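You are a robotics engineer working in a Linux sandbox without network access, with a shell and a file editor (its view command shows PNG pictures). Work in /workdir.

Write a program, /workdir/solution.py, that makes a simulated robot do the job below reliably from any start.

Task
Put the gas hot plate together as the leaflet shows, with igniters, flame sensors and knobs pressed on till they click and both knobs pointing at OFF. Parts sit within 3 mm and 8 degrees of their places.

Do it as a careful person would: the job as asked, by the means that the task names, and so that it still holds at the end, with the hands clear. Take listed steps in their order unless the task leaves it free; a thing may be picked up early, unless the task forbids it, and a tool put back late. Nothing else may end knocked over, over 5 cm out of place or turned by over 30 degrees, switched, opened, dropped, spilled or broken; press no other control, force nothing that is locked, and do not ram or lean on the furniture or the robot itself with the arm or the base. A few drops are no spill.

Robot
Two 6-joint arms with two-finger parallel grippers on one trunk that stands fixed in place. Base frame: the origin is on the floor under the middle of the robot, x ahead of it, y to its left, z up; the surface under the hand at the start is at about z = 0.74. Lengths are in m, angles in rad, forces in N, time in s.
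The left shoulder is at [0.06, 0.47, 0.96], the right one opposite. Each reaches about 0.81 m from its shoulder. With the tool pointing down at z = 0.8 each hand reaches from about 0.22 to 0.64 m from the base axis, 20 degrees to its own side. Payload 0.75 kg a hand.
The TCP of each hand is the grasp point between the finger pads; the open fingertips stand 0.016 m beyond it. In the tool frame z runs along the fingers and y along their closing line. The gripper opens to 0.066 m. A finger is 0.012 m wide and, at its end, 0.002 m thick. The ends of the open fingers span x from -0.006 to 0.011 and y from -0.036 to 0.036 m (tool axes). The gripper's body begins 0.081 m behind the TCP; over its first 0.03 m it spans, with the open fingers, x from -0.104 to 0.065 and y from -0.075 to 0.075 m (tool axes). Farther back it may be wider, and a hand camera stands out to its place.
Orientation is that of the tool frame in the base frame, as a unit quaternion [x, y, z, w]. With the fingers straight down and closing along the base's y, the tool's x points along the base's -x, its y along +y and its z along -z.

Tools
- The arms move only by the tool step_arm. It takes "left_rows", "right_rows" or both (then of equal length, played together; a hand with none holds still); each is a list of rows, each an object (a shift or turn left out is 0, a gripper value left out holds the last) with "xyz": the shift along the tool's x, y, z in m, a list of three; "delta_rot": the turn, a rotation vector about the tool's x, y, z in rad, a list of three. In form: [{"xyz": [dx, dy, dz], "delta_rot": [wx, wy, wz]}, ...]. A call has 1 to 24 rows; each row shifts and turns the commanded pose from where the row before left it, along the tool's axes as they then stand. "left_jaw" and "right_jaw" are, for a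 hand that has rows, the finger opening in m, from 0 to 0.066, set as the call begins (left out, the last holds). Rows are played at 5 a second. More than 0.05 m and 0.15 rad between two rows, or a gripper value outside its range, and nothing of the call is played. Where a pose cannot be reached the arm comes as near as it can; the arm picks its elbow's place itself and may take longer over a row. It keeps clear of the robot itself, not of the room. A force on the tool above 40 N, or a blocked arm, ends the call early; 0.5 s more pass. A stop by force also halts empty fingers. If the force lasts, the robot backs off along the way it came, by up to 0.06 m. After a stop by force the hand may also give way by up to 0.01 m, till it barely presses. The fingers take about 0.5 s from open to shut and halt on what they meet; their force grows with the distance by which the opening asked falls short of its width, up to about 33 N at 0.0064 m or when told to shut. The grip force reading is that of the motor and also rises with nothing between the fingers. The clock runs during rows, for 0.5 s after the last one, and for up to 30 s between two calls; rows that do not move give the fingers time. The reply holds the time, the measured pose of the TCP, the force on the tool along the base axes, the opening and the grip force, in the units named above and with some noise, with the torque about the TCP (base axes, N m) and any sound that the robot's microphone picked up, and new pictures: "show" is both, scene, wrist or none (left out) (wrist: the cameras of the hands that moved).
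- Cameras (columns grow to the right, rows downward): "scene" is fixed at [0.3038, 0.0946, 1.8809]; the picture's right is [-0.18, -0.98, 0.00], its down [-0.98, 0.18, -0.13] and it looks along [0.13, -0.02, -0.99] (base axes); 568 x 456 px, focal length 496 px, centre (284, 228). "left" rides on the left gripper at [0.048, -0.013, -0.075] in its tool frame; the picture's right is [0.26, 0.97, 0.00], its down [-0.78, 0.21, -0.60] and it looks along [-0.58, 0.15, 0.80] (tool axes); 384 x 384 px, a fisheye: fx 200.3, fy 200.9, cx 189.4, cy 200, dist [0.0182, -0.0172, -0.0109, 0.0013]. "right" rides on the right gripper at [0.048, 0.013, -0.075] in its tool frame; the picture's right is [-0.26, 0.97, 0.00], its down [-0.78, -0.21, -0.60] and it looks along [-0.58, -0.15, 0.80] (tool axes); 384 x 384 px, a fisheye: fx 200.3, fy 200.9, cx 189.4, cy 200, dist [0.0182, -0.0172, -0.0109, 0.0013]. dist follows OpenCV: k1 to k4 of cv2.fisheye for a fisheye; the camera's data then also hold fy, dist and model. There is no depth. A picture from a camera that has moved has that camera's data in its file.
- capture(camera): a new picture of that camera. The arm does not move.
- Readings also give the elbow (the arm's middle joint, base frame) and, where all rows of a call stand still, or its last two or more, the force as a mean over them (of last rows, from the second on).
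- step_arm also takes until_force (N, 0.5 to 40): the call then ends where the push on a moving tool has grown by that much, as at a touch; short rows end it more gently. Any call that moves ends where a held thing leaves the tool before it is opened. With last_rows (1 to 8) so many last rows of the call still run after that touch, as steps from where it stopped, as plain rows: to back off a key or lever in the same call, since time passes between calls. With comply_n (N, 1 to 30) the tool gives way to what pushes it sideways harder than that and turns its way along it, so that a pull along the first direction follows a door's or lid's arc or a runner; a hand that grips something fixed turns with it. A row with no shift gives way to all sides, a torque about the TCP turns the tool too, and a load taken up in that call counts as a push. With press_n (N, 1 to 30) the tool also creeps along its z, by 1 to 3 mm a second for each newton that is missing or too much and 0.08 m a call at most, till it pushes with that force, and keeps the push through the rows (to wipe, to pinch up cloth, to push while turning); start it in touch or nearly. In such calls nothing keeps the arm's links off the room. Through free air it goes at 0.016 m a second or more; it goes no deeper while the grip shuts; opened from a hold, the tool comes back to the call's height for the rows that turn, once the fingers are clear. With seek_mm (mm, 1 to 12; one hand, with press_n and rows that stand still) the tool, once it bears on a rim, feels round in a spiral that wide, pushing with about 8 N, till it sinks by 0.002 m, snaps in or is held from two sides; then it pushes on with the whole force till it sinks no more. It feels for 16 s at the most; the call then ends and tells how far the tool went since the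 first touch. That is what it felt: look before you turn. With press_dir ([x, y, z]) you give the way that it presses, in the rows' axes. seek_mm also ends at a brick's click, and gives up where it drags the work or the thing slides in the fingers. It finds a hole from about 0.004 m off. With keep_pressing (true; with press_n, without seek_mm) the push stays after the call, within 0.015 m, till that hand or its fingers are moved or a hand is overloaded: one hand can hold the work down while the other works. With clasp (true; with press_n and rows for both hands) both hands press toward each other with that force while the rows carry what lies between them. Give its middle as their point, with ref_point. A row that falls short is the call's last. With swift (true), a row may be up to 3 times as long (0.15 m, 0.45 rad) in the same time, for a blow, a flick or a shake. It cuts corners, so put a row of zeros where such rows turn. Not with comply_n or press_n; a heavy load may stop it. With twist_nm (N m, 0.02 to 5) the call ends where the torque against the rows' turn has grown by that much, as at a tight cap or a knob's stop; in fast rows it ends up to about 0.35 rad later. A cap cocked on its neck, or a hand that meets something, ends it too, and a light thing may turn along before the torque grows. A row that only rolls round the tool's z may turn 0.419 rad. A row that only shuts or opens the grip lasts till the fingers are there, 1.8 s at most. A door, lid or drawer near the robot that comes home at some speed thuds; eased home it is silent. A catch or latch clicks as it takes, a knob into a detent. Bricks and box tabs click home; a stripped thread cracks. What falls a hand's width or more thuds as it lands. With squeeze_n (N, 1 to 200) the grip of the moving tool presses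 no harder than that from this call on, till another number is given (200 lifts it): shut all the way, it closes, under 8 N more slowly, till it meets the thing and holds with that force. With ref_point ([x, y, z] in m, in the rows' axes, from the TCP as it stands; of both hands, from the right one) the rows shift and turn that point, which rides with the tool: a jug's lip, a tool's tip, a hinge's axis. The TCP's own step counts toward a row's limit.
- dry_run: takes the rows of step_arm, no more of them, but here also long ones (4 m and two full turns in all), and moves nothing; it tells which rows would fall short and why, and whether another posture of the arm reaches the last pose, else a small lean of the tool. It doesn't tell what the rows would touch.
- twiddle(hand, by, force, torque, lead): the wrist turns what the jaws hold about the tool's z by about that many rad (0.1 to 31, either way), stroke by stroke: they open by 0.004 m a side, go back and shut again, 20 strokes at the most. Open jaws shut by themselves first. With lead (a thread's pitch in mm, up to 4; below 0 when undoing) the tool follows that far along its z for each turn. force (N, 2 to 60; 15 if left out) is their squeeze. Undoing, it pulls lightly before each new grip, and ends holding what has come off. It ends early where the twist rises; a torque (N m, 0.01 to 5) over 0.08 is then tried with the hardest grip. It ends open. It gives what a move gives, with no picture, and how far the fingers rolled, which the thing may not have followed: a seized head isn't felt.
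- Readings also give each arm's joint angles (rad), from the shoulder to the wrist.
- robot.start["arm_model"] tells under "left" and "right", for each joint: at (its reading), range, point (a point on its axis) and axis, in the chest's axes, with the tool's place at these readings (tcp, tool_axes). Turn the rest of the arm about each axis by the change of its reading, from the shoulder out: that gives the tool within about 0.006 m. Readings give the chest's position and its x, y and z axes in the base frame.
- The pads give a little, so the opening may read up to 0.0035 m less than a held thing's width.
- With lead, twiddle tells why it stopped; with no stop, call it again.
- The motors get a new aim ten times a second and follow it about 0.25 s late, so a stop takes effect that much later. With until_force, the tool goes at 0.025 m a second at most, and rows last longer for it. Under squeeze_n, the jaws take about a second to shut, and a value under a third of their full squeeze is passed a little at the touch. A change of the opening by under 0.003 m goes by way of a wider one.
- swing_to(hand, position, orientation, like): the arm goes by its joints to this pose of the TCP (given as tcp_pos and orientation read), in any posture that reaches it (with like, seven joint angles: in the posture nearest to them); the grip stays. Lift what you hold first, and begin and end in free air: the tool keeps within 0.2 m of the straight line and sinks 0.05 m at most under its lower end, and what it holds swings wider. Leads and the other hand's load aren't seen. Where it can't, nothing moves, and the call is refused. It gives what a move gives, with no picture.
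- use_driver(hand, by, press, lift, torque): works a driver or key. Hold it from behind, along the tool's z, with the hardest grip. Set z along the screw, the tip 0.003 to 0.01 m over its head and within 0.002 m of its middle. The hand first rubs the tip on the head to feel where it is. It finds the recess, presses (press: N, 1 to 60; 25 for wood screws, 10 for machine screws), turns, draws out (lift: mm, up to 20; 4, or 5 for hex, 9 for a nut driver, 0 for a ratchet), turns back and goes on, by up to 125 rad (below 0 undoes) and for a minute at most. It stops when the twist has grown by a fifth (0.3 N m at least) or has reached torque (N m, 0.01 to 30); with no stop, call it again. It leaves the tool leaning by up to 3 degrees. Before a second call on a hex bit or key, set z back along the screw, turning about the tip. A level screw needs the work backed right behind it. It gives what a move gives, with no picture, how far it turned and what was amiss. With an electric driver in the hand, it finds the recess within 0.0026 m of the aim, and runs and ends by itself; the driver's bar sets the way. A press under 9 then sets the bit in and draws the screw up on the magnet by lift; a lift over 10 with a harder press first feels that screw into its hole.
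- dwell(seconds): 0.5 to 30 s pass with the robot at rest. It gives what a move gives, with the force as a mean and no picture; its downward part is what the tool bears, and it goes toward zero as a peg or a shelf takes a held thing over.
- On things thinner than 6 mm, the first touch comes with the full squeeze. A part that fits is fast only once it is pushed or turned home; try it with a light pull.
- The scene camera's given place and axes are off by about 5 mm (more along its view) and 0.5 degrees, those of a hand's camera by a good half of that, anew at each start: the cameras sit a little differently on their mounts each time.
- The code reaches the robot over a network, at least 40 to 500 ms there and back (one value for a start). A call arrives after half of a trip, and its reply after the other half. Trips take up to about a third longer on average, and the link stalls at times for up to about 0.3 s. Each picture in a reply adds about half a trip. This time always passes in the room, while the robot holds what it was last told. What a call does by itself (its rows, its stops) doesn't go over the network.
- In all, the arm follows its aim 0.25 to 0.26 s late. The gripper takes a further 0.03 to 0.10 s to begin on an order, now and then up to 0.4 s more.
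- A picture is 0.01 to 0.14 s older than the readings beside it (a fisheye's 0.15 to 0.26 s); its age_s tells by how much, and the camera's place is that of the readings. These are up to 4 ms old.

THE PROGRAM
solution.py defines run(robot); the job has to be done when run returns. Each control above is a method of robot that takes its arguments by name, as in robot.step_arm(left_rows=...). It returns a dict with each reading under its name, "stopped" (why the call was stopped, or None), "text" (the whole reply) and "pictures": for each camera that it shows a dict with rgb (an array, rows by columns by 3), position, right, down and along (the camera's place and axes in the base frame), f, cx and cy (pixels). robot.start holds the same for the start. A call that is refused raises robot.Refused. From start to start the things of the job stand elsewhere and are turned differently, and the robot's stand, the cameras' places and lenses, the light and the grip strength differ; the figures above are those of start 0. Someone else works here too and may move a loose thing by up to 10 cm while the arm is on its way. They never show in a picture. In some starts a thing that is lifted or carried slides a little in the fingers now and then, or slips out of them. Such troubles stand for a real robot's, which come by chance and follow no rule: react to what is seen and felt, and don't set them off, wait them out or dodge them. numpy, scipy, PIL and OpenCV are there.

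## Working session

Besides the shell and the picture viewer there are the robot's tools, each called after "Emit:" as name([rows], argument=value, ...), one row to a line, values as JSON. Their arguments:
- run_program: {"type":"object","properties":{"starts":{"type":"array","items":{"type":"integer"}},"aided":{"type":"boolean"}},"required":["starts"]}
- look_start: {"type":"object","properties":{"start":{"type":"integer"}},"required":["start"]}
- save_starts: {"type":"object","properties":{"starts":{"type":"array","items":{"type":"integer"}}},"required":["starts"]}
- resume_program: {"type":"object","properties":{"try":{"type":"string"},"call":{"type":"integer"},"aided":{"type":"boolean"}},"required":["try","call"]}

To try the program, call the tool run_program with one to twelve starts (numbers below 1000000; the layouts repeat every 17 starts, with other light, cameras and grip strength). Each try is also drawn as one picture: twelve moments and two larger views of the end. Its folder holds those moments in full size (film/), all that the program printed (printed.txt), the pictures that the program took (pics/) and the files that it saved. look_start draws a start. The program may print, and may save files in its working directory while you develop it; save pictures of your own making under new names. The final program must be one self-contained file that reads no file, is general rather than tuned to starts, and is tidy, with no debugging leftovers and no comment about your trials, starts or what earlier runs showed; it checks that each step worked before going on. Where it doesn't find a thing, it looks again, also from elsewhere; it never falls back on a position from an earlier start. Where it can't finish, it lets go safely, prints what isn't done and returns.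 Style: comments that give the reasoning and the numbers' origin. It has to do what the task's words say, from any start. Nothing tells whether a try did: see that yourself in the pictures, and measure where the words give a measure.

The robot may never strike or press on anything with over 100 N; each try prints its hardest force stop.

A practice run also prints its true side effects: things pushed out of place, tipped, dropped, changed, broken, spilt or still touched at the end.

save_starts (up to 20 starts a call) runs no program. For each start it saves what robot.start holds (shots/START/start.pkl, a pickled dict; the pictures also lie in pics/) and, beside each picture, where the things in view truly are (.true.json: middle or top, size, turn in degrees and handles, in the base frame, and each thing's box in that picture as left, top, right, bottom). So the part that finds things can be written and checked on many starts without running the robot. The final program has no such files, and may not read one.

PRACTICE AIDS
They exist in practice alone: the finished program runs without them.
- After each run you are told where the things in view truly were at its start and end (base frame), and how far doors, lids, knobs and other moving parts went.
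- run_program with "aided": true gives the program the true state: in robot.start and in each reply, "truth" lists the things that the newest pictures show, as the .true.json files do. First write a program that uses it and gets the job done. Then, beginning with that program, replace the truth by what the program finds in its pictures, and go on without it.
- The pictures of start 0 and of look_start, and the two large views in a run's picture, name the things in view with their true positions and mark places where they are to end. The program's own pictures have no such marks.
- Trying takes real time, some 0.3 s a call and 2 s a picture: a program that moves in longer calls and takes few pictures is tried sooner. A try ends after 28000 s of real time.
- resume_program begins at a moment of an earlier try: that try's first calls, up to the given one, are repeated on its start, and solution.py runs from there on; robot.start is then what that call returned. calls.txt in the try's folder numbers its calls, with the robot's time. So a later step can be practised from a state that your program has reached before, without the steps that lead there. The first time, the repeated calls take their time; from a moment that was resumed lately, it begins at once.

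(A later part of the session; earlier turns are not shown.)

```bash
cd /workdir && cat src/h_plan* src/c2_parts* && cat dev/load.py
```

```text
# ---------------------------------------------------------------- planning

def way_out(tool):
    """Upward, as far as the open fingers allow: square to their closing line."""
    return unit(Z - tool[:3, 1] * tool[2, 1])


def squared_up(kind, pose):
    """A round part's frame may be turned at will; this one makes its y level, if it leans."""
    if not kind.round:
        return pose
    ahead = pose[:3, :3].T @ (-Z if lean_of(pose) > 10 * DEG else X)
    return pose @ turn(Z * np.arctan2(ahead[1], ahead[0]))


class Planner:
    """Chooses arm, hold and place for moving one part. Costs are infinite for what can't be."""

    # The joints' ends with a margin, an elbow that stays bent and a wrist that never lines up
    # with the forearm: there the rows would swing the arm round.
    LOW = np.array([-1.8, -1.2, 0.55, -2.3, 0.27, -2.92])
    HIGH = np.array([1.8, 1.18, 2.65, 2.3, 2.08, 2.92])

    def __init__(self, bench, part):
        self.bench, self.part, self.rig = bench, part, bench.rig
        self.dots = bench.dots(but=part)

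    def strain(self, arm, tool):
        """The cost of the joints' posture at a pose, on the way out of it and high above it."""
        q, costs = None, []
        for offset in (0 * Z, way_out(tool) * HOVER, Z * max(0.05, 0.92 - tool[2, 3])):
            q = arm.joints_for(shift(offset) @ tool, q)
            room = np.minimum(q - self.LOW, self.HIGH - q)
            if room.min() < 0:
                return np.inf
            costs.append(((1 - room / 0.3).clip(0) ** 2).sum() + 0.15 * q[3] ** 2 + 0.05 * q[5] ** 2)
        return 2 * np.mean(costs)

    def gaps(self, tool, jaw, dots):
        """How near the wedges, and the rest of the hand, come to anything."""
        solids, local = fingers(jaw) + BODY, at(inv(tool), dots)
        for group, own in zip((solids[:2], solids[2:]), hand_dots(jaw)):
            near = local[((local > own.min(0) - 0.02) & (local < own.max(0) + 0.02)).all(1)]
            gap = min(solid.distance(near) for solid in group)
            for bulk, pose in ((CASE_BULK, self.rig.case), (BOARD_BULK, self.rig.board), (ROOM_BULK, EYE)):
                placed = at(inv(pose) @ tool, own)
                gap = min(gap, *(solid.distance(placed) for solid in bulk))
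            yield gap

    def crowding(self, tool, jaw, pose):
        """The cost of the open hand at a part with this pose, and on its way out."""
        dots = np.vstack([self.dots, at(pose, self.part.kind.dots)])
        dots = dots[np.linalg.norm(dots - pos(tool), axis=1) < 0.2]
        worst = 0.0
        for out in (0, 0.012, 0.03):
            tips, rest = self.gaps(shift(way_out(tool) * out) @ tool, jaw, dots)
            if tips < 0.5 * MM or rest < 2 * MM:
                return np.inf
            worst = max(worst, 3 * max(0, 1 - tips / 0.005) ** 2 + 4 * max(0, 1 - rest / 0.018) ** 2)
        return worst

    def reach(self, arm, hold, jaw, pose, bound=np.inf):
        """Cost and tool pose for the best of the part's turns; hold is the tool in its frame."""
        tools = [pose @ each @ hold for each in self.part.kind.turns]
        # With the closing line level, the fingers meet the part together.
        strains = [self.strain(arm, tool) + 3 * tool[2, 1] ** 2 for tool in tools]
        best = np.inf, None
        for i in np.argsort(strains):
            if strains[i] >= min(best[0], bound):
                break
            cost = strains[i] + self.crowding(tools[i], jaw, pose)
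            if cost < best[0]:
                best = cost, tools[i]
        return best

    def grasps(self, pose):
        """All ways to take the part at a pose, the cheapest first."""
        pose, grasps = squared_up(self.part.kind, pose), []
        for arm, hold in itertools.product(self.rig.arms.values(), self.part.kind.holds):
            cost, tool = self.reach(arm, hold.pose, hold.jaw, pose)
            if tool is not None:
                grasps.append(Move(cost + hold.cost + 2 * self.bench.mishaps.count((arm, hold)), arm, hold, tool))
        return sorted(grasps, key=lambda grasp: grasp.cost)

    def move(self, grasps, end, bound=np.inf):
        """The best of the grasps with which the part can be set down at a pose."""
        best = Move(bound)
        for grasp in grasps:
            if grasp.cost < best.cost:
                cost = self.reach(grasp.arm, grasp.hold.pose, grasp.hold.jaw, end, best.cost - grasp.cost)[0]
                if grasp.cost + cost < best.cost:
                    best = grasp._replace(cost=grasp.cost + cost)
        return best

    def spots(self, arm, distance=0.52):
        """Free, flat places, first those at a distance from the shoulder. At 0.52 m the arm can
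        take a part with any forward tilt."""
        kind, rig = self.part.kind, self.rig
        points = at(rig.board, grid(-BOARD_HALF, BOARD_HALF, 0.01).reshape(-1, 3))
        points[:, 2] = floor_under(points, rig)
        standing = np.vstack([self.dots[self.dots[:, 2] > CASE_Z + MM], self.dots[len(CASE_DOTS):],
                              at(rig.board, np.c_[PEGS, 0 * PEGS[:, 0]] * MM)])
        room = np.min([-beyond(points, rig.board, BOARD_HALF) - 0.01, np.abs(beyond(points, rig.case, CASE_HALF)),
                       KDTree(standing[:, :2]).query(points[:, :2])[0]], 0) - kind.radius
        cost = (np.abs(apart(points, arm.chain.shoulder) - distance) / 0.04
                + apart(points, self.part.middle) / 0.1 - np.minimum(room, 0.025) / 0.01)
        cost[(room < 0.008) | ~self.bench.free(points, but=self.part)] = np.inf
        while np.isfinite(cost.min()):
            point = points[cost.argmin()]
            cost[np.linalg.norm(points - point, axis=1) < 0.025] = np.inf
            yield frame(rot(Z * yaw_of(rig.case)), point)

    def onward(self, grasps, target):
        """The next move toward a target: straight there, or upright onto a spot for a better hold."""
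        best = self.move(grasps, target)
        if best.cost > DETOUR and grasps:
            arm = min(self.rig.arms.values(), key=lambda arm: norm(pos(target) - arm.chain.shoulder))
            firsts = [self.move(grasps[:8], spot, best.cost - DETOUR / 2)._replace(spot=spot)
                      for spot in itertools.islice(self.spots(arm), 80)]
            # Setting down costs half a detour; spots further down the list cost a little more.
            for _, first in sorted(enumerate(firsts), key=lambda pair: pair[1].cost + 0.05 * pair[0])[:4]:
                if first.arm:
                    cost = first.cost + DETOUR / 2 + self.move(self.grasps(first.spot), target).cost
                    if cost < best.cost:
                        best = first._replace(cost=cost)
        return best

    def route(self, seat):
        """The next move toward a seat. A part that no hold can stand up is first moved as it lies,
        nearer to the arm and turned, so that the hand can lean back over it."""
        target, grasps = self.rig.case @ seat, self.grasps(self.part.pose)
        best = self.onward(grasps, target)
        if grasps and not best.arm:
            arm, pose = grasps[0].arm, self.part.pose
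            for spot, angle in itertools.product(itertools.islice(self.spots(arm, 0.4), 6), (0, 0.7, -0.7)):
                angle += arm.heading_to(pos(spot)) - np.arctan2(pose[1, 2], pose[0, 2])
                spot = self.bench.lowered(self.part.kind, rot(Z * angle) @ pose[:3, :3], pos(spot))
                first = self.move(grasps, spot)._replace(spot=spot)
                if first.arm and self.onward(self.grasps(spot), target).arm:
                    return first
        return best

    def landing(self, arm, seat):
        """Where a held part is to go, and the tool's pose there. If it sits too badly in the
        fingers for its place, that is a free spot: upright if possible, else as it hangs."""
        grip, kind = arm.grip, self.part.kind
        if seat is not None and grip.failures < Grip.TRIES:
            place = self.rig.case @ seat if grip.move.spot is None else grip.move.spot
            tool = self.reach(arm, inv(grip.pose), grip.move.hold.jaw, place)[1]
            if tool is not None:
                return grip.move.spot, tool
        spots = list(itertools.islice(self.spots(arm), 40))
        hanging = pointing(arm.heading_to(self.part.middle), 15 * DEG) @ grip.pose[:3, :3]
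        spots += [self.bench.lowered(kind, hanging, pos(spot)) for spot in spots]
        # A part that has slid up past the fingertips can only be let go a little above the floor.
        for spot in [shift(Z * gap * MM) @ spot for gap in (0, 5, 12) for spot in spots]:
            tool = self.reach(arm, inv(grip.pose), grip.move.hold.jaw, spot)[1]
            if tool is not None:
                return spot, tool
        return None, None


Move = collections.namedtuple('Move', 'cost arm hold tool spot', defaults=[None] * 4)
HOVER = 0.045   # how far from a hold the hand stops for a first look
DETOUR = 8      # beyond this cost, setting the part down for a new hold is worth a thought


@functools.lru_cache(16)
def hand_dots(jaw):
    solids = fingers(jaw) + BODY
    return [np.vstack([solid.dots() for solid in group]) for group in (solids[:2], solids[2:])]


# ---------------------------------------------------------------- parts
# A part's frame: the middle of its foot, z up, x along a knob's pointer.

PAD = np.array([4, 0, 11]) * MM    # the middle of the patch with which the fingertips touch
JAW_OPEN = 0.066
TILTS = (-40, -30, -20, -10, 0, 10, 20, 25, 30, 35, 40, 45, 50)


class Hold:
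    """A way to pinch a part: the tool's pose in the part's frame and the width between the pads."""

    def __init__(self, point, width, tilt, heading=0):
        axes = rot(Z * heading * DEG) @ pointing(0.0, tilt * DEG)
        self.pose, self.width = frame(axes, np.array(point) * MM) @ shift(-PAD), width * MM
        self.jaw = min(self.width + 16 * MM, JAW_OPEN)
        # The camera sees best, and a press twists the part least, at a slight forward tilt.
        self.cost = ((tilt - 15) / 30) ** 2


class Kind:
    """A sort of part. It looks the same after each of its turns about its axis."""

    def __init__(self, name, shape, tone, radii, leans, seats, rises, holds, turns=24, click=False):
        self.name, self.shape, self.tone, self.holds = name, shape, tone, holds
        self.radii = radii         # of circles that lie on it and beside it, seen from above
        self.leans = np.array(leans) * DEG     # how it can lie: on a side, or over the board's edge
        self.seats = [shift(np.array(seat) * MM) for seat in seats]     # in the case's frame
        self.rises = np.array(rises) * MM      # heights over its seat at which it meets guides
        self.click = click         # whether it snaps on
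        self.turns = [turn(Z * angle) for angle in evenly(turns)]
        self.round = turns == 24
        self.yaws = [0] if self.round else evenly(12)[:12 // turns]     # that look different
        self.dots = np.vstack([solid.dots() for solid in shape])
        self.radius, self.height = np.hypot(*self.dots[:, :2].T).max(), self.dots[:, 2].max()
        self.middle = Z * self.height / 2
        self.wide = self.radius > 0.04
        # The share of its outline that the best of all poses can find where there is no such part.
        self.chance = 0.3 if self.wide else 0.5


def at_height(places, z):
    return [(x, y, z) for x, y in places]


def pin_holds(z):
    """The second lot is for one on its side: the tips reach just 3.4 mm past its axis."""
    steep = np.array([-70, -60, -50, -45, -40, 45, 50, 55, 60, 70, 90])
    backs = np.sign(steep) * (4.2 * np.abs(np.sin(steep * DEG)) + 4.9 * np.cos(steep * DEG) - 3.4)
    return ([Hold((0, 0, z), 9.6, tilt) for tilt in TILTS]
            + [Hold((-back, 0, z), 9.6, tilt) for back, tilt in zip(backs, steep)])


def head(name, burner, radius, stem):
    top = [(0, 10), (radius, 10), (radius, 24), (12.1, 24), (10.6, 22.5), (10.6, 17), (0, 17)]
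    shape = [Lathe(top, BRASS, rims=(1, 2), walls=(1,), creases=(3,)), rod(stem, 0, 10, ANY, rims=(1,))]
    return Kind(name, shape, BRASS, (radius - 8, radius + 7), (0, 40), [(*burner, 6)], [11],
                [Hold((0, 0, 19), 2 * radius, tilt) for tilt in TILTS])


def cap(name, burner, radius):
    top = [(0, 6), (radius, 6), (radius, 13.5), (radius - 1.5, 15), (0, 15)]
    # Its top may mirror something light, and the shadow under it may be darker than itself.
    shape = [Lathe(top, DARK, rims=(2,), creases=(1, 3)), rod(10, 0, 6, DARK, rims=(1,))]
    return Kind(name, shape, DARK, (radius - 8, radius + 6), (0, 30), [(*burner, 23.5)], [7],
                [Hold((0, 0, 12.5), 2 * radius, tilt) for tilt in TILTS])


CERAMIC = Lathe([(0, 0), (4.7, 0), (4.7, 20.4), (3.7, 21.4), (0, 21.4)], ANY, walls=(1,), creases=(3,))
PROBE = Lathe([(0, 15.7), (2.35, 15.7), (2.35, 23.8), (1, 28), (0, 28)], ANY, rims=(3,))
IGNITER = Kind('igniter', [CERAMIC, rod(1, 21.4, 28, ANY, rims=())],
               LIGHT, (2, 9), (0, 90), at_height(BURNERS - PINS, 5), [9], pin_holds(14), click=True)
SENSOR = Kind('flame sensor', [rod(4.6, 0, 15.7, COPPER), PROBE],
              COPPER, (2, 9), (0, 90), at_height(BURNERS + PINS, 6), [8], pin_holds(12), click=True)

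# The ring is pinched by its wall. Its rolled rim and the lip round its hole each show two edges.
DISH = [(41.9, 0), (60, 0), (64.4, 12.4), (63.4, 13.7), (62.5, 13.7), (58, 1.5), (44.5, 1.5),
        (43.5, 2.9), (41.9, 2.7), (41.9, 0), (60, 0)]
RING = Kind('drip ring', [Lathe(DISH, ANY, rims=(1, 2, 3, 8, 9), walls=(), creases=(4, 7))],
            ANY, (53, 35, 71), (0, 8), at_height(BURNERS, 0), [35, 6],
            [Hold((0, side * 61.8, 10), 2.5, tilt) for side in (1, -1) for tilt in TILTS])

HEADS = head('large head', BURNERS[0], 27, 12), head('small head', BURNERS[1], 21, 9)
CAPS = cap('large cap', BURNERS[0], 28), cap('small cap', BURNERS[1], 22)

# The grate is pinched by the inner end of an arm, the place nearest to its weight.
HOOP = [(66.4, 0), (74, 0), (74, 6.8), (66, 6.8), (66.4, 0), (74, 0)]
GRATE = Kind('grate', [Lathe(HOOP, ANY, walls=())]
             + [block(low, high, DARK, yaw) for yaw in evenly(4) + np.pi / 4
                for low, high in (((68.8, -2.4, 6.8), (74, 2.4, 42.4)), ((31, -2.3, 42.4), (74, 2.3, 54)))],
             DARK, (70, 61, 79), (0, 8), at_height(BURNERS, 0), [14],
             [Hold((27, 27, 49), 4.6, tilt, heading) for heading in (45, 225) for tilt in TILTS], turns=4)

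# The knob is pinched by the sides or the ends of its bar. OFF lies along the case's x.
KNOB = Kind('knob', [rod(18, 0, 5.2, DARK), block((-15.6, -4.5, 5.2), (15.6, 4.5, 23), DARK),
                     block((3, -2, 23), (15.4, 2, 23.3), LIGHT, lines=TOP_EDGES, always=True)],
            DARK, (12, 24), (0, 33), at_height(SPINDLES, 2), [10],
            [Hold((0, 0, 14), width, tilt, heading) for tilt in TILTS
             for heading, width in ((0, 9), (180, 9), (90, 31), (270, 31))], turns=1, click=True)

LEAFLET_ORDER = (IGNITER, SENSOR, RING, *HEADS, *CAPS, GRATE, KNOB)
import glob
for f in sorted(glob.glob('/workdir/src/[a-z]*_*.py')): exec(open(f).read())
exec(open('/workdir/dev/tools.py').read())
def oldviews(run):
    start,log,notes=pickle.load(open(f'/workdir/runs/{run}/log.pkl','rb'));V={}
    class R: pass
    r=R();r.start=start;rig=Rig(r)
    order=[i for i,l in enumerate(log) if l[0]=='step_arm' and l[2]['pictures']]
    for n in notes:
        if n[0]=='view':
            _,i,side,pose,tool,case,board=n
            if run.startswith('012'): i=order.pop(0)
            rep=log[i][2]
            if side not in rep['pictures']: continue
            A=rig.arms[side];A.note(rep);v=rig.view(A);A.nominal_mount=inv(tool)@pose;v.lens=v.clear.copy();rig.mask_fingers(v);v.pose=pose;v.tool=tool;v.case=case;v.board=board;v.side=side;V[i+1]=v
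    return V
def zoom(v,p,mm,size=300,things=(),others=()):
    half=mm*MM/norm(pos(v.pose)-p)*200;sc=size/2/half
    c=v.project(np.array(p));M=np.array([[sc,0,size/2-sc*c[0]],[0,sc,size/2-sc*c[1]]])
    im=cv2.warpAffine(v.rgb[:,:,::-1],M,(size,size),flags=cv2.INTER_CUBIC)
    im=(255*(im/255.)**0.7).astype(np.uint8)
    for shape,T in things:
        for u in Edges(v,shape,T,others,2.0).uv: cv2.circle(im,tuple(np.rint((M@[*u,1])*16).astype(int)),14,(0,0,255),-1,cv2.LINE_AA,4)
    return np.ascontiguousarray(im[::-1,::-1]) if v.bends is not None else im
def survey_views(run):
    start,log,notes=pickle.load(open(f'/workdir/runs/{run}/log.pkl','rb'));V=oldviews(run)
    class R: pass
    r=R();r.start=start;rig=Rig(r);s=[n for n in notes if n[0]=='snap'][-1][2];rig.state[np.r_[0:52,58:64]]=s['state']
    vs=[v for k,v in sorted(V.items()) if v.tool[2,3]>0.9]
    for v in vs: v.pose=rig.board@inv(v.board)@v.pose
    sc=View([l for l in log if l[0]=='capture'][0][2]['pictures']['scene']);sc.pose=rig.camera(sc)
    return rig,vs+[sc],start['truth']
import json
SHORT={'chrome drip ring':'drip ring','large burner head':'large head','small burner head':'small head','large burner cap':'large cap','small burner cap':'small cap','iron grate':'grate','copper flame sensor':'flame sensor','white igniter':'igniter','burner knob':'knob'}
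def layout(n):
    """true parts in the board's frame: (name, centre, tilt, yaw)"""
    n%=17;L=[t for f in glob.glob(f'/workdir/shots/{n}/pics/*.true.json') for t in json.load(open(f))['things']]
    for r in glob.glob(f'/workdir/runs/012_start{n}'):
        for l in pickle.load(open(r+'/log.pkl','rb'))[1]: L+=l[2].get('truth',[])
    T={(t['name'],round(t['centre'][0],2),round(t['centre'][1],2)):t for t in L}
    b=[t for t in T.values() if 'board' in t['name']][0]['centre']
    return [(SHORT[t['name']],np.array(t['centre'])-[b[0],b[1],BOARD_Z],t['tilt'],t['yaw']) for k,t in sorted(T.items()) if t['name'] in SHORT],np.array(b)
SURV=(0,1,3,6,7,8,10,13,16)
class R_: pass
def loadrun(run):
    d=glob.glob(f'/workdir/runs/{run}*')[0];start,log,notes=pickle.load(open(d+'/log.pkl','rb'));return d,start,log,notes
def motions(run):
    """per call: side, commanded joints per row, joints before, joints after, kw"""
    d,start,log,notes=loadrun(run);out=[];aim={};q={}
    ch={h:Chain(start,h) for h in ('left','right')}
    def read(rep,h):
        T=frame(Rotation.from_quat(rep[h+'_orientation']).as_matrix(),rep[h+'_tcp_pos']);return T,ch[h].joints(T,np.array(rep[h+'_joint angles'])[Chain.REAL]*ch[h].signs)
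    for i,(name,kw,rep,_) in enumerate(log):
        if name=='swing_to': h=kw['hand'];aim[h]=frame(Rotation.from_quat(kw['orientation']).as_matrix(),kw['position']);q[h]=read(rep,h)[1]
        if name=='step_arm':
            h='left' if 'left_rows' in kw else 'right';C=[ch[h].joints(aim[h],q[h])]
            for r in kw[h+'_rows']:
                aim[h]=aim[h]@frame(rot(r.get('delta_rot',[0,0,0])),r['xyz']);C.append(ch[h].joints(aim[h],C[-1]))
            T,qq=read(rep,h);out.append((i+1,h,np.array(C),q[h],qq,rep,ch[h]));q[h]=qq
            if rep['stopped']: aim[h]=T
    return out
from PIL import Image
import copy as _copy
class Run:
    """offline access to a recorded run: r.at(call) -> (job with the state after that look, view)"""
    def __init__(s,run):
        s.d,s.start,s.log,s.notes=loadrun(run);fs=sorted(glob.glob(s.d+'/pics/*.png'),key=lambda f:int(os.path.basename(f).split('_')[0]))
        def pic(f): return {**json.load(open(f[:-3]+'json')),'rgb':np.array(Image.open(f).convert('RGB'))}
        s.pic=pic;first=[f for f in fs if '/000_' in f];need=[(i+1,c) for i,l in enumerate(s.log) for c in l[2]['pictures']]
        s.start['pictures']={f.split('_')[-1][:-4]:pic(f) for f in first};rest=fs[len(fs)-len(need):]
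        s.files=dict(zip(need,rest));s.looks={n[1]:n for n in s.notes if n[0]=='look'}
        for c in ('left','right'):
            if c not in s.start['pictures']: s.start['pictures'][c]=pic([f for f in glob.glob('/workdir/start0/pics/000_%s.png'%c)][0])
    def reply(s,i):
        r=dict(s.log[i-1][2]);r['pictures']={c:{**p,'rgb':s.pic(s.files[i,c])['rgb']} for c,p in r['pictures'].items()};return r
    def at(s,i):
        r=R_();r.start=s.start;job=Job(r);n=s.looks[i];restore(job,_copy.deepcopy(n[4]));a=job.rig.arms[n[2]];a.note(s.reply(i))
        v=View(a.reply['pictures'][a.side]);v.hand,v.q,v.jaw,v.pose=a,a.q,a.jaw,n[3];job.rig.mask_fingers(v);return job,v
    def show(s,calls,out='/tmp/p.png',mm=None,size=500,cols=3,point=None):
        ims=[]
        for i in calls:
            job,v=s.at(i);a=v.hand;v.clear=v.lens;F=(fingers(v.jaw),a.pose)
            things=[(p.kind.shape,p.pose) for p in job.bench.parts];p=at(a.pose,PAD) if point is None else point
            if mm: im=zoom(v,p,mm,size,things+[(CASE,job.rig.case),(F[0][:2],F[1])],things+[F,(CASE[:2],job.rig.case)])
            else: im=np.ascontiguousarray(draw(v,things+[(CASE,job.rig.case),(F[0][:2],F[1])],size/384,others=things+[F,(CASE[:2],job.rig.case)])[::-1,::-1])
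            ims.append(im)
        mont(ims,min(cols,len(ims)),out,calls)
_r=open('/workdir/dev/rec.py').read();exec(_r[_r.index('KINDS='):_r.index('def wrap_method')])
def new_survey(run):
    """bench without parts, the views of the first survey, layout number"""
    r=Run(run);calls=sorted(r.looks)[:12];job,_=r.at(calls[-1]);job.bench.parts[:]=[];views=[]
    i=[i+1 for i,l in enumerate(r.log) if l[0]=='capture'][0];sc=View(r.reply(i)['pictures']['scene']);sc.pose=job.rig.camera(sc)
    for c in calls:
        j,v=r.at(c);v.pose=job.rig.board@inv(j.rig.board)@v.pose;views.append(v)
    return job,[sc]+views,int(run.split('start')[1])%17
def overlay(v,f,p,size=380,mm=18):
    half=mm*MM/norm(pos(v.pose)-p)*200;sc=size/2/half
    c=v.project(np.array(p));M=np.array([[sc,0,size/2-sc*c[0]],[0,sc,size/2-sc*c[1]]])
    im=cv2.warpAffine(v.rgb[:,:,::-1],M,(size,size),flags=cv2.INTER_CUBIC)
    e=Edges(v,f.shape,f.pose,f.others,2.5)
    if e.count:
        e.measure(1.5)
        for u,w,fo in zip(e.uv,e.weight,e.found):
            w=w*(norm(u-fo)<1.2)
            cv2.circle(im,tuple(np.rint((M@[*u,1])*16).astype(int)),40,(0,int(255*w),int(255*(1-w))),-1,cv2.LINE_AA,4)
    return np.ascontiguousarray(im[::-1,::-1])
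def tilt_of(hold): return np.arctan2(hold.pose[:2,2]@unit(hold.pose[:2,1]@[[0,-1],[1,0]]),-hold.pose[2,2])/DEG
```

```bash
cd /workdir && cat src/d_fit* src/e_arm* src/f_rig*; cat dev/rec.py dev/chk.py dev/mk.sh dev/final.sh
```

```text
# ---------------------------------------------------------------- pictures and fitting

class View:
    """A picture with its lens. pose is the camera's; fingers masks the hand that bears it."""

    def __init__(self, picture):
        axes = np.array([picture['right'], picture['down'], picture['along']]).T
        self.read = frame(Rotation.from_matrix(axes).as_matrix(), picture['position'])
        self.pose, self.rgb = self.read, picture['rgb']
        self.focal = np.array([picture['f'], picture.get('fy', picture['f'])])
        self.centre = np.array([picture['cx'], picture['cy']]) - 0.5
        self.bends = np.r_[1, picture['dist']] if picture.get('model') == 'fisheye' else None
        self.clear = np.zeros(self.rgb.shape[:2], bool)
        self.clear[3:-3, 3:-3] = True
        if self.bends is not None:
            # A fisheye's picture is black beyond about 212 px and smeared just inside that.
            rows, columns = np.indices(self.clear.shape)
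            self.clear &= np.hypot(columns - self.centre[0], rows - self.centre[1]) < 208
        self.lens, self.hand, self.blinds = self.clear.copy(), None, []

    def pixels(self, points):
        """Projects points that are given in the camera's frame."""
        if self.bends is None:
            return points[..., :2] / np.maximum(points[..., 2:], 1e-3) * self.focal + self.centre
        r = np.maximum(np.hypot(points[..., 0], points[..., 1]), 1e-9)
        angle = np.minimum(np.arctan2(r, points[..., 2]), 1.5)
        bent = angle * np.polyval(self.bends[::-1], angle * angle)
        return points[..., :2] * (bent / r)[..., None] * self.focal + self.centre

    def project(self, points):
        return self.pixels(at(inv(self.pose), points))

    def shows(self, uv):
        index = np.clip(np.rint(uv).astype(int), 0, np.array(self.clear.shape[::-1]) - 1)
        return self.clear[index[..., 1], index[..., 0]]

    @functools.lru_cache(18)
    def slopes(self, blur):
        """Colour gradients, scaled so that a clean edge reads about as high as its step."""
        smooth = cv2.GaussianBlur(self.rgb.astype(np.float32), (0, 0), blur)
        smooth *= 1.25 * np.hypot(blur, 0.9)
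        return cv2.Sobel(smooth, -1, 1, 0, ksize=1), cv2.Sobel(smooth, -1, 0, 1, ksize=1)


def sample(image, uv):
    uv = uv.astype(np.float32)
    return cv2.remap(image, uv[..., 0], uv[..., 1], cv2.INTER_LINEAR, borderMode=cv2.BORDER_REPLICATE)


def unhidden(points, eye, things):
    """Which points no thing, a (shape, pose), hides from the eye."""
    seen = np.ones(len(points), bool)
    for shape, pose in things:
        back = inv(pose)
        for solid in shape:
            if seen.any():
                seen[seen] = ~solid.hides(at(back, points[seen]), at(back, eye))
    return seen


class Edges:
    """The outline of a shape at a pose, as far as one view shows it, some pixels apart."""

    def __init__(self, view, shape, pose, others, gap):
        self.view, eye = view, at(inv(pose), pos(view.pose))
        runs = [run for solid in shape
                for run in solid.outline(eye, gap * norm(eye - solid.centre) / view.focal[0])]
        points, tangents, normals, tones = map(np.concatenate, zip(*runs))
        uv = view.project(at(pose, points))
        keep = view.shows(uv)
        # Lifted a little off their solid, so that they don't hide themselves.
        keep[keep] = unhidden(at(pose, (points + 0.15 * MM * normals)[keep]), pos(view.pose),
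                              [(shape, pose), *others, *view.blinds])
        self.count = int(keep.sum())
        self.points, self.tones, self.uv = points[keep], tones[keep], uv[keep]
        self.along = unit(view.project(at(pose, self.points + 1e-5 * tangents[keep])) - self.uv)
        across = self.along[:, ::-1] * [1, -1]
        outward = view.project(at(pose, self.points + 1e-5 * normals[keep])) - self.uv
        self.out = across * np.where((outward * across).sum(1) < 0, -1, 1)[:, None]

    def contrast(self, uv, blur):
        """The step in the expected tone across and along the outline, at rows of pixels."""
        gx, gy = (sample(slope, uv) for slope in self.view.slopes(blur))
        steps = []
        for way in np.float32([self.out, self.along]):
            step = gx * way[:, None, :1] + gy * way[:, None, 1:]
            steps.append(np.where((self.tones == ANY)[:, None], np.sqrt(np.einsum('ijk,ijk->ij', step, step) / 3),
                                  -np.einsum('ijk,ik->ij', step, TONES[self.tones])))
        return steps[0], np.abs(steps[1])

    def motion(self, pose, pivot):
        """The pixels at a pose, and how they move with a shift and a turn about the pivot."""
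        points = at(pose, self.points)
        uv = self.view.project(points)
        slope = np.stack([(self.view.project(points + 1e-5 * axis) - uv) / 1e-5 for axis in (X, Y, Z)], -1)
        return uv, np.concatenate([slope, np.cross((points - pivot)[:, None], slope)], -1)

    def measure(self, span):
        """Finds each point's edge within span pixels, preferring strong and near ones."""
        steps = np.arange(-span - 1, span + 1.01, 0.5)
        uv = self.uv[:, None] + steps[:, None] * self.out[:, None]
        across, along = np.mean([self.contrast(uv + k * self.along[:, None], 0.7) for k in (-.8, .8)], 0)
        inner = across[:, 1:-1]
        peaks = (inner >= across[:, :-2]) & (inner > across[:, 2:]) & (inner > 1.3 * along[:, 1:-1])
        merit = peaks * np.sqrt(np.maximum(inner, 0)) * np.exp(-(steps[1:-1] / span) ** 2)
        best = merit.argmax(1) + 1
        a, b, c = (across[np.arange(self.count), best + k] for k in (-1, 0, 1))
        offset = steps[best] + 0.25 * np.clip((a - c) / np.minimum(a - 2 * b + c, -1e-6), -1, 1)
        self.found = self.uv + self.out * offset[:, None]
        # Grain makes steps of a few grey levels; one of 10 counts half.
        self.weight = (merit.max(1) > 0) * b * b / (b * b + 100)


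class Fit:
    """Fits a shape's pose to views, starting from a guess with a covariance about a pivot."""

    def __init__(self, views, shape, guess, cov, others=(), pivot=None):
        self.views, self.shape, self.others = views, shape, others
        self.guess = self.pose = guess
        self.cov, self.information = cov, np.linalg.inv(cov)
        self.pivot = pos(guess) if pivot is None else pivot
        self.quality = self.support = 0.0
        self.merit = -np.inf    # ranks rival fits: outline found, less outline missed

    def edges(self, gap):
        edges = [Edges(view, self.shape, self.pose, self.others, gap) for view in self.views]
        return [e for e in edges if e.count]

    def offset(self):
        """Shift of the pivot and turn from the guess to the fitted pose."""
        change = self.pose @ inv(self.guess)
        return np.r_[at(change, self.pivot) - self.pivot, rvec(change)]

    def doubt(self):
        """How many pixels the outline may lie off its guess."""
        root = np.linalg.cholesky(self.cov)
        slopes = [e.motion(self.pose, self.pivot)[1] @ root for e in self.edges(10)]
        return np.sqrt(np.median((np.vstack(slopes) ** 2).sum((1, 2)))) if slopes else 0.0

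    def search(self, tries=400, steps=12):
        """Random search, narrowing on the best tries while the pictures get sharper."""
        random, cov, prior = np.random.default_rng(0), self.cov, np.linalg.inv(self.cov)
        best = self.offset()[None]
        for step in range(steps):
            if step % 4 == 0:
                edges, centre = self.edges(5), self.offset()
                motions = [e.motion(self.pose, self.pivot + centre[:3]) for e in edges]
                if not edges:
                    break
            root = np.linalg.cholesky(cov + 1e-4 * self.cov)
            poses = np.vstack([best, best.mean(0) + random.standard_normal((tries, 6)) @ root.T])
            score = -0.5 * ((poses @ prior) * poses).sum(1)
            for e, (uv, slope) in zip(edges, motions):
                scatter = np.sqrt(np.median(((slope @ root) ** 2).sum((1, 2))))
                blur = min(blur for blur in (1.2, 2, 3, 4.5, 7) if blur == 7 or blur > scatter / 3)
                across, along = e.contrast(uv[:, None] + (slope @ (poses - centre).T).transpose(0, 2, 1), blur)
                step_height = np.maximum(across - 0.7 * along, 0)
                score += (step_height / (step_height + 20) - 0.2).sum(0)
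            best = poses[np.argsort(-score)[:tries // 16]]
            cov = 1.3 * np.cov(best.T)
            self.pose, self.merit = about(best[0], self.pivot) @ self.guess, score.max()
        return self

    def settle(self, spans=(4, 3, 2, 1.5)):
        """Robust least squares on the nearest edges. quality is the share of them that fit."""
        prior = np.linalg.inv(self.cov)
        for span in spans:
            edges = self.edges(2.5)
            for e in edges:
                e.measure(span)
            for _ in range(3):
                offset = self.offset()
                pivot, self.information, pull = self.pivot + offset[:3], prior.copy(), -prior @ offset
                self.support = 0.0
                for e in edges:
                    uv, slope = e.motion(self.pose, pivot)
                    miss = ((e.found - uv) * e.out).sum(1)
                    slope = np.einsum('ij,ijk->ik', e.out, slope)
                    weight = e.weight / (1 + (miss / (0.45 * span)) ** 2) ** 2
                    self.information += slope.T @ (slope * weight[:, None])
                    pull += slope.T @ (weight * miss)
                    self.support += (e.weight * (np.abs(miss) < 1.2)).sum()
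                self.pose = about(np.linalg.solve(self.information, pull), pivot) @ self.pose
            count = sum(e.count for e in edges)
            # Fewer than 20 points fit anywhere.
            self.quality, self.merit = self.support / max(20, count), self.support - 0.5 * count
        return self


# ---------------------------------------------------------------- arms

class Chain:
    """An arm's kinematics: waist, shoulder, elbow, forearm roll, wrist pitch, tool roll."""

    REAL = [0, 1, 3, 4, 5, 6]    # the robot lists a seventh joint, which doesn't move

    def __init__(self, start, side):
        model = start['arm_model'][side]
        points = np.array(model['point'])[self.REAL] + start['chest position']
        self.shoulder = points[1]
        self.upper, self.fore = norm(points[2] - points[1]), norm(points[4] - points[2])
        self.hand = norm(np.add(model['tcp'], start['chest position']) - points[4])
        # The upper arm is cranked: it leans forward by this much at a reading of zero.
        self.crank = np.pi - np.arccos(unit(points[1] - points[2]) @ unit(points[4] - points[2]))
        self.crank = model['at'][3] - self.crank
        self.signs = np.array([-1, 1, 1, -1, 1, -1]) if side == 'left' else np.ones(6)

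    def pose(self, q):
        waist, upper, fore = rot(Z * q[0]), q[1] + self.crank, q[1] + q[2]
        R = waist @ rot(Y * fore) @ rot(Z * q[3]) @ rot(Y * q[4]) @ rot(Z * q[5])
        wrist = [self.upper * np.sin(upper) + self.fore * np.sin(fore), 0,
                 self.upper * np.cos(upper) + self.fore * np.cos(fore)]
        return frame(R, self.shoulder + waist @ wrist + self.hand * R[:, 2])

    def joints(self, pose, near=None):
        """The elbow-up joints nearest to near, else those with the wrist pitched forward.
        A pose too far off gives the stretched arm."""
        wrist = pos(pose) - self.hand * pose[:3, 2] - self.shoulder
        cos = (wrist @ wrist - self.upper ** 2 - self.fore ** 2) / (2 * self.upper * self.fore)
        elbow, waist = np.arccos(np.clip(cos, -1, 1)), np.arctan2(wrist[1], wrist[0])
        upper = (np.arctan2(np.hypot(wrist[0], wrist[1]), wrist[2])
                 - np.arctan2(self.fore * np.sin(elbow), self.upper + self.fore * np.cos(elbow)))
        W = (rot(Z * waist) @ rot(Y * (upper + elbow))).T @ pose[:3, :3]
        roll, pitch = np.arctan2(W[1, 2], W[0, 2]), np.arccos(np.clip(W[2, 2], -1, 1))
        spin = np.arctan2(W[2, 1], -W[2, 0])
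        if near is None:
            near = np.zeros(6)
        elif abs(wrap(roll - near[3])) > np.pi / 2:
            roll, pitch, spin = roll + np.pi, -pitch, spin + np.pi
        return np.array([waist, upper - self.crank, elbow + self.crank,
                         near[3] + wrap(roll - near[3]), pitch, near[5] + wrap(spin - near[5])])

    def slopes(self, q):
        """How the tool shifts and turns with each joint, a column for each."""
        return np.array([between(self.pose(q), self.pose(q + 1e-6 * joint)) for joint in np.eye(6)]).T / 1e-6

    def loads(self, q):
        """Levers (m) by which the arm's weight bears on each joint."""
        upper, fore = self.upper * np.sin(q[1] + self.crank), self.fore * np.sin(q[1] + q[2])
        hand = self.hand * (np.sin(q[1] + q[2]) * np.cos(q[4]) + np.cos(q[1] + q[2]) * np.sin(q[4]) * np.cos(q[3]))
        return np.array([0, upper + 0.55 * fore + 0.2 * hand, fore + 0.4 * hand, -hand * np.sin(q[3]), hand, 0])


class Arm:
    """Moves one arm along true poses, making up for its errors and its joints' friction."""

    # At rest a joint reads off its aim by LAG[0] + LAG[1] * lever after turning forward, and
    # by LAG[2] + LAG[3] * lever after turning back (rad; fitted to both arms at many postures).
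    LAG = np.array([[-2.5, -3, 0, -2.5, -3.7, -3.5], [0, 21, 0, 100, 45, 0],
                    [1, 11, 11, 2.5, 3.9, 2.5], [0, 94, 0, 60, 35, 0]]) * 1e-3

    STIFFNESS = np.array([43, 265, 227, 10, 37, 10])    # N m per rad, from pushes on the table

    def __init__(self, robot, side, errors):
        self.robot, self.side, self.chain = robot, side, Chain(robot.start, side)
        self.errors = errors           # joint zeros, base, camera mount, sag, the rest: see Rig
        self.note(robot.start)
        self.aim = self.read           # the pose that the rows have commanded so far
        self.adrift = True             # whether that is known only roughly
        self.nominal_mount = inv(self.read) @ View(robot.start['pictures'][side]).read
        self.way = np.ones(6)          # 1 where a joint last turned forward, else -1
        self.learned = np.zeros((2, 6))
        self.clicked = False
        self.seen_at = self.q          # the joints at the last picture
        self.grip = None               # what it holds, and how

    def note(self, reply):
        self.reply = reply
        self.read = frame(Rotation.from_quat(reply[self.side + '_orientation']).as_matrix(),
                          reply[self.side + '_tcp_pos'])
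        coarse = np.array(reply[self.side + '_joint angles'])[Chain.REAL] * self.chain.signs
        self.q = self.chain.joints(self.read, coarse)
        self.jaw = reply[self.side + '_gripper_width']

    def slack(self, q):
        return self.errors[:6] + np.r_[0, self.errors[18:20], 0, 0, 0] * self.chain.loads(q)

    def pose_at(self, q):
        pose = about(self.errors[6:12], self.chain.shoulder) @ self.chain.pose(q + self.slack(q))
< truncated lines 282-366 >
... / count), path[-1]))
        return path[1:]

    def travel(self, goal, level, jaw=None, **options):
        """Up, across by the joints and down to the goal; hand and load pass above the level."""
        dots = np.vstack([solid.corners for solid in fingers(JAW_OPEN) + BODY])
        if self.grip:
            dots = np.vstack([dots, at(self.grip.pose, self.grip.part.kind.dots)])

        def raised(pose):
            return shift(Z * max(0, level - at(pose, dots)[:, 2].min())) @ pose

        path = self.line([raised(self.pose)], 0.04)
        if self.adrift:
            self.follow(path)
            self.swing(path[-1])
            path = [self.q]
        first, last = path[-1], self.joints_for(raised(goal))
        count = int(np.abs((last - first) * [1, 1, 1, 0.7, 0.7, 0.7]).max() / 0.08) + 1
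        for q in np.linspace(first, last, count + 1)[1:-1]:
            path.append(self.joints_for(raised(self.pose_at(q)), q))
        return self.follow(path + [last] + self.line([goal], 0.02, last), jaw=jaw, **options)

    def creep(self, goal, step):
        """Joint positions for a short move. The shoulder's friction is worth 25 mm of command,
        so it isn't turned back for a trifle: the other joints stand in for it."""
        q = self.joints_for(goal, self.q)
        back = self.q[1] - q[1]
        if 0 < back < 0.012:
            slopes = self.chain.slopes(q) / np.array([0.3 * MM, 0.3 * MM, MM, DEG, DEG, DEG])[:, None]
            q += back * np.insert(np.linalg.lstsq(np.delete(slopes, 1, 1), -slopes[:, 1], rcond=None)[0], 1, 1)
        return list(np.linspace(self.q, q, 2 + int(norm(pos(goal) - pos(self.pose)) / step))[1:])

    def ease(self, goal, picture=False):
        """A short, slow move. Each one scatters by about half a millimetre, so it tries again."""
        for _ in range(4):
            learned = self.learned
            if not self.follow(self.creep(goal, 0.008), rest=2):
                return False
            miss = pos(self.pose) - pos(goal)
            # In free air the upward force reads under 5 N. Above that the hand rests on something:
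            # it takes the push back, and learns nothing from the miss.
            if miss[2] > 0.8 * MM and self.reply[self.side + '_wrist_force'][2] > 8:
                self.learned = learned
                self.follow([self.q] * 2)
                break
            if norm(miss * [1, 1, 0.5]) < 0.8 * MM:
                break
        return not picture or self.play([STILL], picture=True)

    def land(self, goal):
        """Sinks to the goal, aims so far beyond it that the soft joints push with 2 N, and
        takes the push back, so that the hand stays put when it lets go."""
        path = self.creep(goal, 0.003)
        self.follow(path + [path[-1] - 2 * self.chain.slopes(path[-1])[2] / self.STIFFNESS] * 3)
        return self.follow([self.q] * 2)

    def seek(self, force):
        """Feels round for the hole that lies below and pushes the part home."""
        self.play([STILL] * 2, press_n=force, press_dir=(-self.read[2, :3]).tolist(), seek_mm=4)
        self.aim, self.adrift = self.read, True

    def withdraw(self, distance, **options):
        """Goes straight up with a load, else out along the open fingers."""
        way = Z if self.grip else way_out(self.pose)
        return self.follow(self.line([shift(way * distance) @ self.pose], 0.007), rest=2, **options)

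    def heading_to(self, point):
        return np.arctan2(*(point - self.chain.shoulder)[1::-1])


STILL = {'xyz': [0, 0, 0]}


# ---------------------------------------------------------------- calibration

class Rig:
    """A Kalman filter for the arms' and cameras' errors and the places of case and board.

    Every picture is fitted to the outlines of the case, the mat and the fingers. Fixed joint
    zeros, base pose, camera mount and sag then explain the readings to about 1 mm; what is
    left goes into a shift of the hand that fades as the arm moves on.
    """

    ARMS = {'left': slice(0, 26), 'right': slice(26, 52)}
    SCENE, CASE, BOARD = slice(52, 58), slice(58, 61), slice(61, 64)
    REST = np.array([0.8 * MM] * 3 + [0.17 * DEG] * 3)

    def __init__(self, robot):
        self.robot, self.state = robot, np.zeros(64)
        # The task gives 2 to 6 degrees for the hands and 5 mm and 0.5 degrees for the cameras.
        arm = np.r_[[0.02] * 3, [0.045] * 3, [0.005] * 3, [0.008] * 3, [0.0035] * 3, [0.004] * 3,
                    0.03, 0.03, self.REST]
        self.cov = np.diag(np.r_[arm, arm, 0.005, 0.005, 0.015, [0.009] * 3, np.ones(6)] ** 2)
        self.arms = {side: Arm(robot, side, self.state[part]) for side, part in self.ARMS.items()}

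    def reset(self, thing, place):
        """Starts afresh from a rough place: twice the pitch of the search that gave it."""
        self.state[thing] = place
        self.cov[thing, :] = self.cov[:, thing] = 0
        self.cov[thing, thing] = np.diag([8 * MM, 8 * MM, 2 * DEG]) ** 2

    @property
    def case(self):
        x, y, yaw = self.state[self.CASE]
        return frame(rot(Z * yaw), (x, y, CASE_Z))

    @property
    def board(self):
        x, y, yaw = self.state[self.BOARD]
        return frame(rot(Z * yaw), (x, y, BOARD_Z))

    def camera(self, view):
        if view.hand is None:
            return moved(view.read, self.state[self.SCENE])
        return view.hand.pose_at(view.q) @ view.hand.mount

    def observe(self, view, shape, place, others=(), least=0.45, pixels=25):
        """Fits a shape that stands at place(). Tells whether the fit is good, and then learns from it."""
        view.pose, guess = self.camera(view), place()
        slopes = np.zeros((6, len(self.state)))
        for i, value in enumerate(self.state.copy()):
            self.state[i] += 1e-6
            change = view.pose @ inv(self.camera(view)) @ place() @ inv(guess)
            self.state[i] = value
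            slopes[:, i] = between(view.pose, change @ view.pose) / 1e-6
        cov = slopes @ self.cov @ slopes.T + spread(0.02, 0.01)
        fit = Fit([view], shape, guess, cov, others, pos(view.pose))
        if fit.doubt() > 1.5:
            fit.search()
        fit.settle((3, 2, 1.5))
        if fit.quality < least or fit.support < pixels:
            return False
        gain = self.cov @ slopes.T @ np.linalg.inv(cov)
        self.state += gain @ fit.offset()
        self.cov -= gain @ (cov - np.linalg.inv(fit.information)) @ gain.T
        view.pose = self.camera(view)
        return True

    def view(self, arm):
        """The arm's newest picture, at the camera pose that the filter expects."""
        view = View(arm.reply['pictures'][arm.side])
        view.hand, view.q, view.jaw = arm, arm.q, arm.jaw
        rest = slice(self.ARMS[arm.side].stop - 6, self.ARMS[arm.side].stop)
        kept, arm.seen_at = 0.9 * np.exp(-norm(arm.q - arm.seen_at) / 0.8), arm.q
        self.state[rest] *= kept
        self.cov[rest] *= kept
        self.cov[:, rest] *= kept
        self.cov[rest, rest] += np.diag(self.REST ** 2) * (1 - kept ** 2)
        view.pose = self.camera(view)
        return view

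    def mask_fingers(self, view):
        mask, t = np.zeros(view.clear.shape, np.uint8), np.linspace(0, 1, 7)[:, None, None, None]
        for solid in fingers(view.jaw):
            chords = (solid.corners[:, None] * t + solid.corners * (1 - t)).reshape(-1, 3)
            uv = view.pixels(at(inv(view.hand.mount), chords))
            cv2.fillConvexPoly(mask, cv2.convexHull(np.rint(uv).astype(np.int32)), 1)
        view.clear &= cv2.dilate(mask, np.ones((5, 5), np.uint8)) == 0
        view.clear[368:] = False    # the gripper's body
import pickle,time,sys,traceback,io,os
np.set_printoptions(precision=1, suppress=True, linewidth=220)
class Recorder:
    def __init__(s,robot): s.r=robot;s.start=robot.start;s.Refused=robot.Refused;s.log=[];s.notes=[];s.out=open('trace.txt','w');s.job=None
    def __getattr__(s,name):
        def call(**kw):
            reply=getattr(s.r,name)(**kw);d=dict(reply)
            d['pictures']={k:{**p,'rgb':None} for k,p in reply.get('pictures',{}).items()}
            s.log.append((name,kw,d,''))
            e=extra(reply)
            if e: s.say('  !',*[x[:110] for x in e])
            return reply
        return call
    def say(s,*a): print(len(s.log),*a,file=s.out,flush=True)
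    def save(s): pickle.dump(({**s.start,'pictures':{}},s.log,s.notes),open('log.pkl','wb'))
def extra(r): return [l for l in r['text'].split('\n') if not l.startswith(('clock','left_','right_','chest','left joints','right joints','taken','stops so far'))]
KINDS={k.name:k for k in LEAFLET_ORDER}
def mmdeg(x): return np.r_[x[:3]*1e3,x[3:]/DEG]
def tilt_of(hold): return np.arctan2(hold.pose[:2,2]@unit(hold.pose[:2,1]@[[0,-1],[1,0]]),-hold.pose[2,2])/DEG
def state(job):
    rig=job.rig;P=job.bench.parts
    def grip(g): return g and dict(part=P.index(g.part) if g.part in P else None,hold=g.part.kind.holds.index(g.move.hold),spot=g.move.spot,guess=g.guess,pose=g.pose,cov=g.cov)
    return dict(surveys=job.surveys,state=rig.state.copy(),cov=rig.cov.copy(),arm=job.arm and job.arm.side,parts=[(p.kind.name,p.pose,p.seat) for p in P],
        arms={h:dict(aim=a.aim,way=a.way,learned=a.learned.copy(),nominal_mount=a.nominal_mount,adrift=a.adrift,seen_at=a.seen_at,grip=grip(a.grip)) for h,a in rig.arms.items()})
def restore(job,s):
    rig=job.rig;job.surveys=s.get('surveys',1);rig.state[:]=s['state'];rig.cov[:]=s['cov'];job.arm=s['arm'] and rig.arms[s['arm']];job.bench.parts[:]=[]
    for name,pose,seat in s['parts']:
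        p=Part(KINDS[name],pose);p.seat=None if seat is None else min(p.kind.seats,key=lambda t:norm(t-seat));p.clicked=p.kind.click and seat is not None;job.bench.parts.append(p)
    for h,a in rig.arms.items():
        d=dict(s['arms'][h]);g=d.pop('grip');a.__dict__.update(d);a.grip=None
        if g and g['part'] is not None:
            p=job.bench.parts[g['part']];a.grip=Grip(p,Move(0,a,p.kind.holds[g['hold']],None,g['spot']),g['guess']);a.grip.pose=g['pose'];a.grip.cov=g['cov']
def wrap_method(cls,name,after=None,before=None):
    f=getattr(cls,name)
    def g(self,*a,**k):
        if before: before(self,*a,**k)
        r=f(self,*a,**k)
        if after: after(self,r,*a,**k)
        return r
    setattr(cls,name,g)
def instrument(rec):
    say=rec.say;Q=[]
    wrap_method(Rig,'observe',lambda s,r,*a,**k:Q.append('%.2f'%F[-1].quality if r else '-'))
    wrap_method(Job,'locate',lambda j,r,v:say('locate',r,*Q[-2:],j.rig.state[58:]*1e3))
    def looked(job,v):
        a=job.arm;g=a.grip;i=[i for i,l in enumerate(rec.log) if l[2]['text']==a.reply['text']][-1]+1
        rec.notes.append(('look',i,a.side,v.pose,state(job)));t=''
        if g:
            s=min(g.part.kind.seats,key=lambda s:norm(pos(job.rig.case@s)-pos(g.part.pose)));S=job.rig.case@s if g.move.spot is None else g.move.spot
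            d=between(g.move.hold.pose@shift(PAD),inv(g.pose)@shift(PAD))
            t=f"grip {mmdeg(between(EYE,shift(-PAD)@g.pose@g.move.hold.pose@shift(PAD)))} n{len(g.views)} q{g.fit(g.views[-1:],g.pose,spread(.01,.01)).settle((1.5,)).quality:.2f} w{a.jaw*1e3:.1f}"
            if norm(pos(S)-pos(a.pose@g.pose))<.07: t+=f" miss {mmdeg(between(EYE,inv(S)@turned_like(g.part.kind,a.pose@g.pose,S)))}"
        say(f'  look@{i}',*Q[-2:],t);Q.clear()
    wrap_method(Job,'look',looked)
    def spotted(b,f,kind,views,point,but=None):
        if but: say('  spot',kind.name,'q%.2f m%.0f'%(f.quality,f.merit),'lean %.0f'%(lean_of(f.pose)/DEG),mmdeg(between(but.pose,turned_like(kind,f.pose,but.pose))))
    wrap_method(Bench,'spot',spotted)
    wrap_method(Bench,'find',lambda b,r,*a,**k:say('found',' '.join(f"{p.kind.name[-6:]}{np.rint(at(inv(b.rig.board),p.middle)*1e3).astype(int)}{lean_of(p.pose)/DEG:.0f}" for p in b.parts if p.seat is None)))
    wrap_method(Planner,'route',lambda s,m,*a:say('route',s.part.kind.name,m.arm and m.arm.side,m.hold and 'tilt %.0f'%tilt_of(m.hold),'%.1f'%m.cost,'' if m.spot is None else at(inv(s.rig.board),pos(m.spot))*1e3,'' if m.arm is None else 'q '+str(m.arm.joints_for(m.tool))))
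    n=[0]
    def eased(a,r,goal,*_,**k): say('  ease',len(rec.log)-n[0],r,between(goal,a.pose)[:3]*1e3)
    wrap_method(Arm,'ease',eased,lambda *a,**k:n.__setitem__(0,len(rec.log)))
    wrap_method(Arm,'travel',lambda a,r,goal,*_,**k:say('  travel',a.side,r,between(goal,a.pose)[:3]*1e3))
    def missed(a): g=a.grip;return g and min((pos(a.pose@g.pose)-pos(rec.job.rig.case@s) for s in g.part.kind.seats),key=norm)*1e3
    wrap_method(Job,'__init__',lambda j,*a:setattr(rec,'job',j))
    wrap_method(Arm,'land',lambda a,r,goal,*_,**k:say('  land',r,between(goal,a.pose)[:3]*1e3))
    wrap_method(Arm,'seek',lambda a,r,f:say('  seek',f,missed(a)))
    for m in ('survey','circle','overlook','inspect'): wrap_method(Job,m,None,lambda j,*a,m=m:say(m.upper(),*a))
    F=[]
    wrap_method(Fit,'settle',lambda f,r,*a,**k:(F.append(f),len(F)>5 and F.pop(0)))
    def inspected(job,f,part,*a,**k):
        f=(int(f[0]),int(f[1]),' '.join('%.2f'%x.quality for x in F[-(part.kind is KNOB)-2+part.clicked:]))
        S=job.rig.case@min(part.kind.seats,key=lambda s:norm(pos(job.rig.case@s)-pos(part.pose)))
        say('  judge',part.kind.name,*f,mmdeg(between(EYE,inv(S)@turned_like(part.kind,part.pose,S))))
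    wrap_method(Job,'judge',inspected)
    def mounting(job,kind,seat):
        if job.bench.seated(seat): return
        say('=== mount',kind.name,'%.0f'%(seat[1,3]*1e3),'cpu %.0f'%time.process_time(),'clock',job.arm.reply['clock'] if job.arm else '');rec.notes.append(('mount',len(rec.log),state(job)));rec.save()
    wrap_method(Job,'mount',None,mounting)
    init=Mishap.__init__
    def noted(s,*a): say('  MISHAP',*a);init(s,*a)
    Mishap.__init__=noted
def run(robot):
    rec=Recorder(robot);instrument(rec)
    try: main(rec)
    except Exception: traceback.print_exc(file=sys.stdout)
    rec.say('end cpu %.0f'%time.process_time());rec.save()
"""compact view of a batch: python3 dev/chk.py 028"""
import glob,sys,re
for d in sorted(glob.glob('/workdir/runs/%s_start*'%sys.argv[1]),key=lambda d:int(d.split('start')[1])):
    kind='';ev=[]
    for l in open(d+'/trace.txt'):
        if '=== mount' in l: kind=l.split('mount ')[1].split(' cpu')[0]
        if 'MISHAP' in l: ev.append('%s@%s:%s'%(kind,l.split()[0],l.split('MISHAP')[1].strip()))
        if 'thud' in l or 'left the tool' in l or 'heard: pop' in l or 'force' in l: ev.append('%s@%s:!%s'%(kind,l.split()[0],l.split('!')[1].strip()[:50]))
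    print(d.split('/')[-1],l.strip(),'|',' ; '.join(ev))
#!/bin/bash
# dev build: loads the recorder from dev/, so it is never a self-contained solution
cd /workdir; cat src/[a-z]*_*.py > solution.py
for f in dev/rec.py "$@"; do echo "exec(open('/workdir/$f').read())" >> solution.py; done; python3 -m py_compile solution.py
#!/bin/bash
cd /workdir; cat src/[a-z]*_*.py > solution.py; python3 -m py_compile solution.py
```

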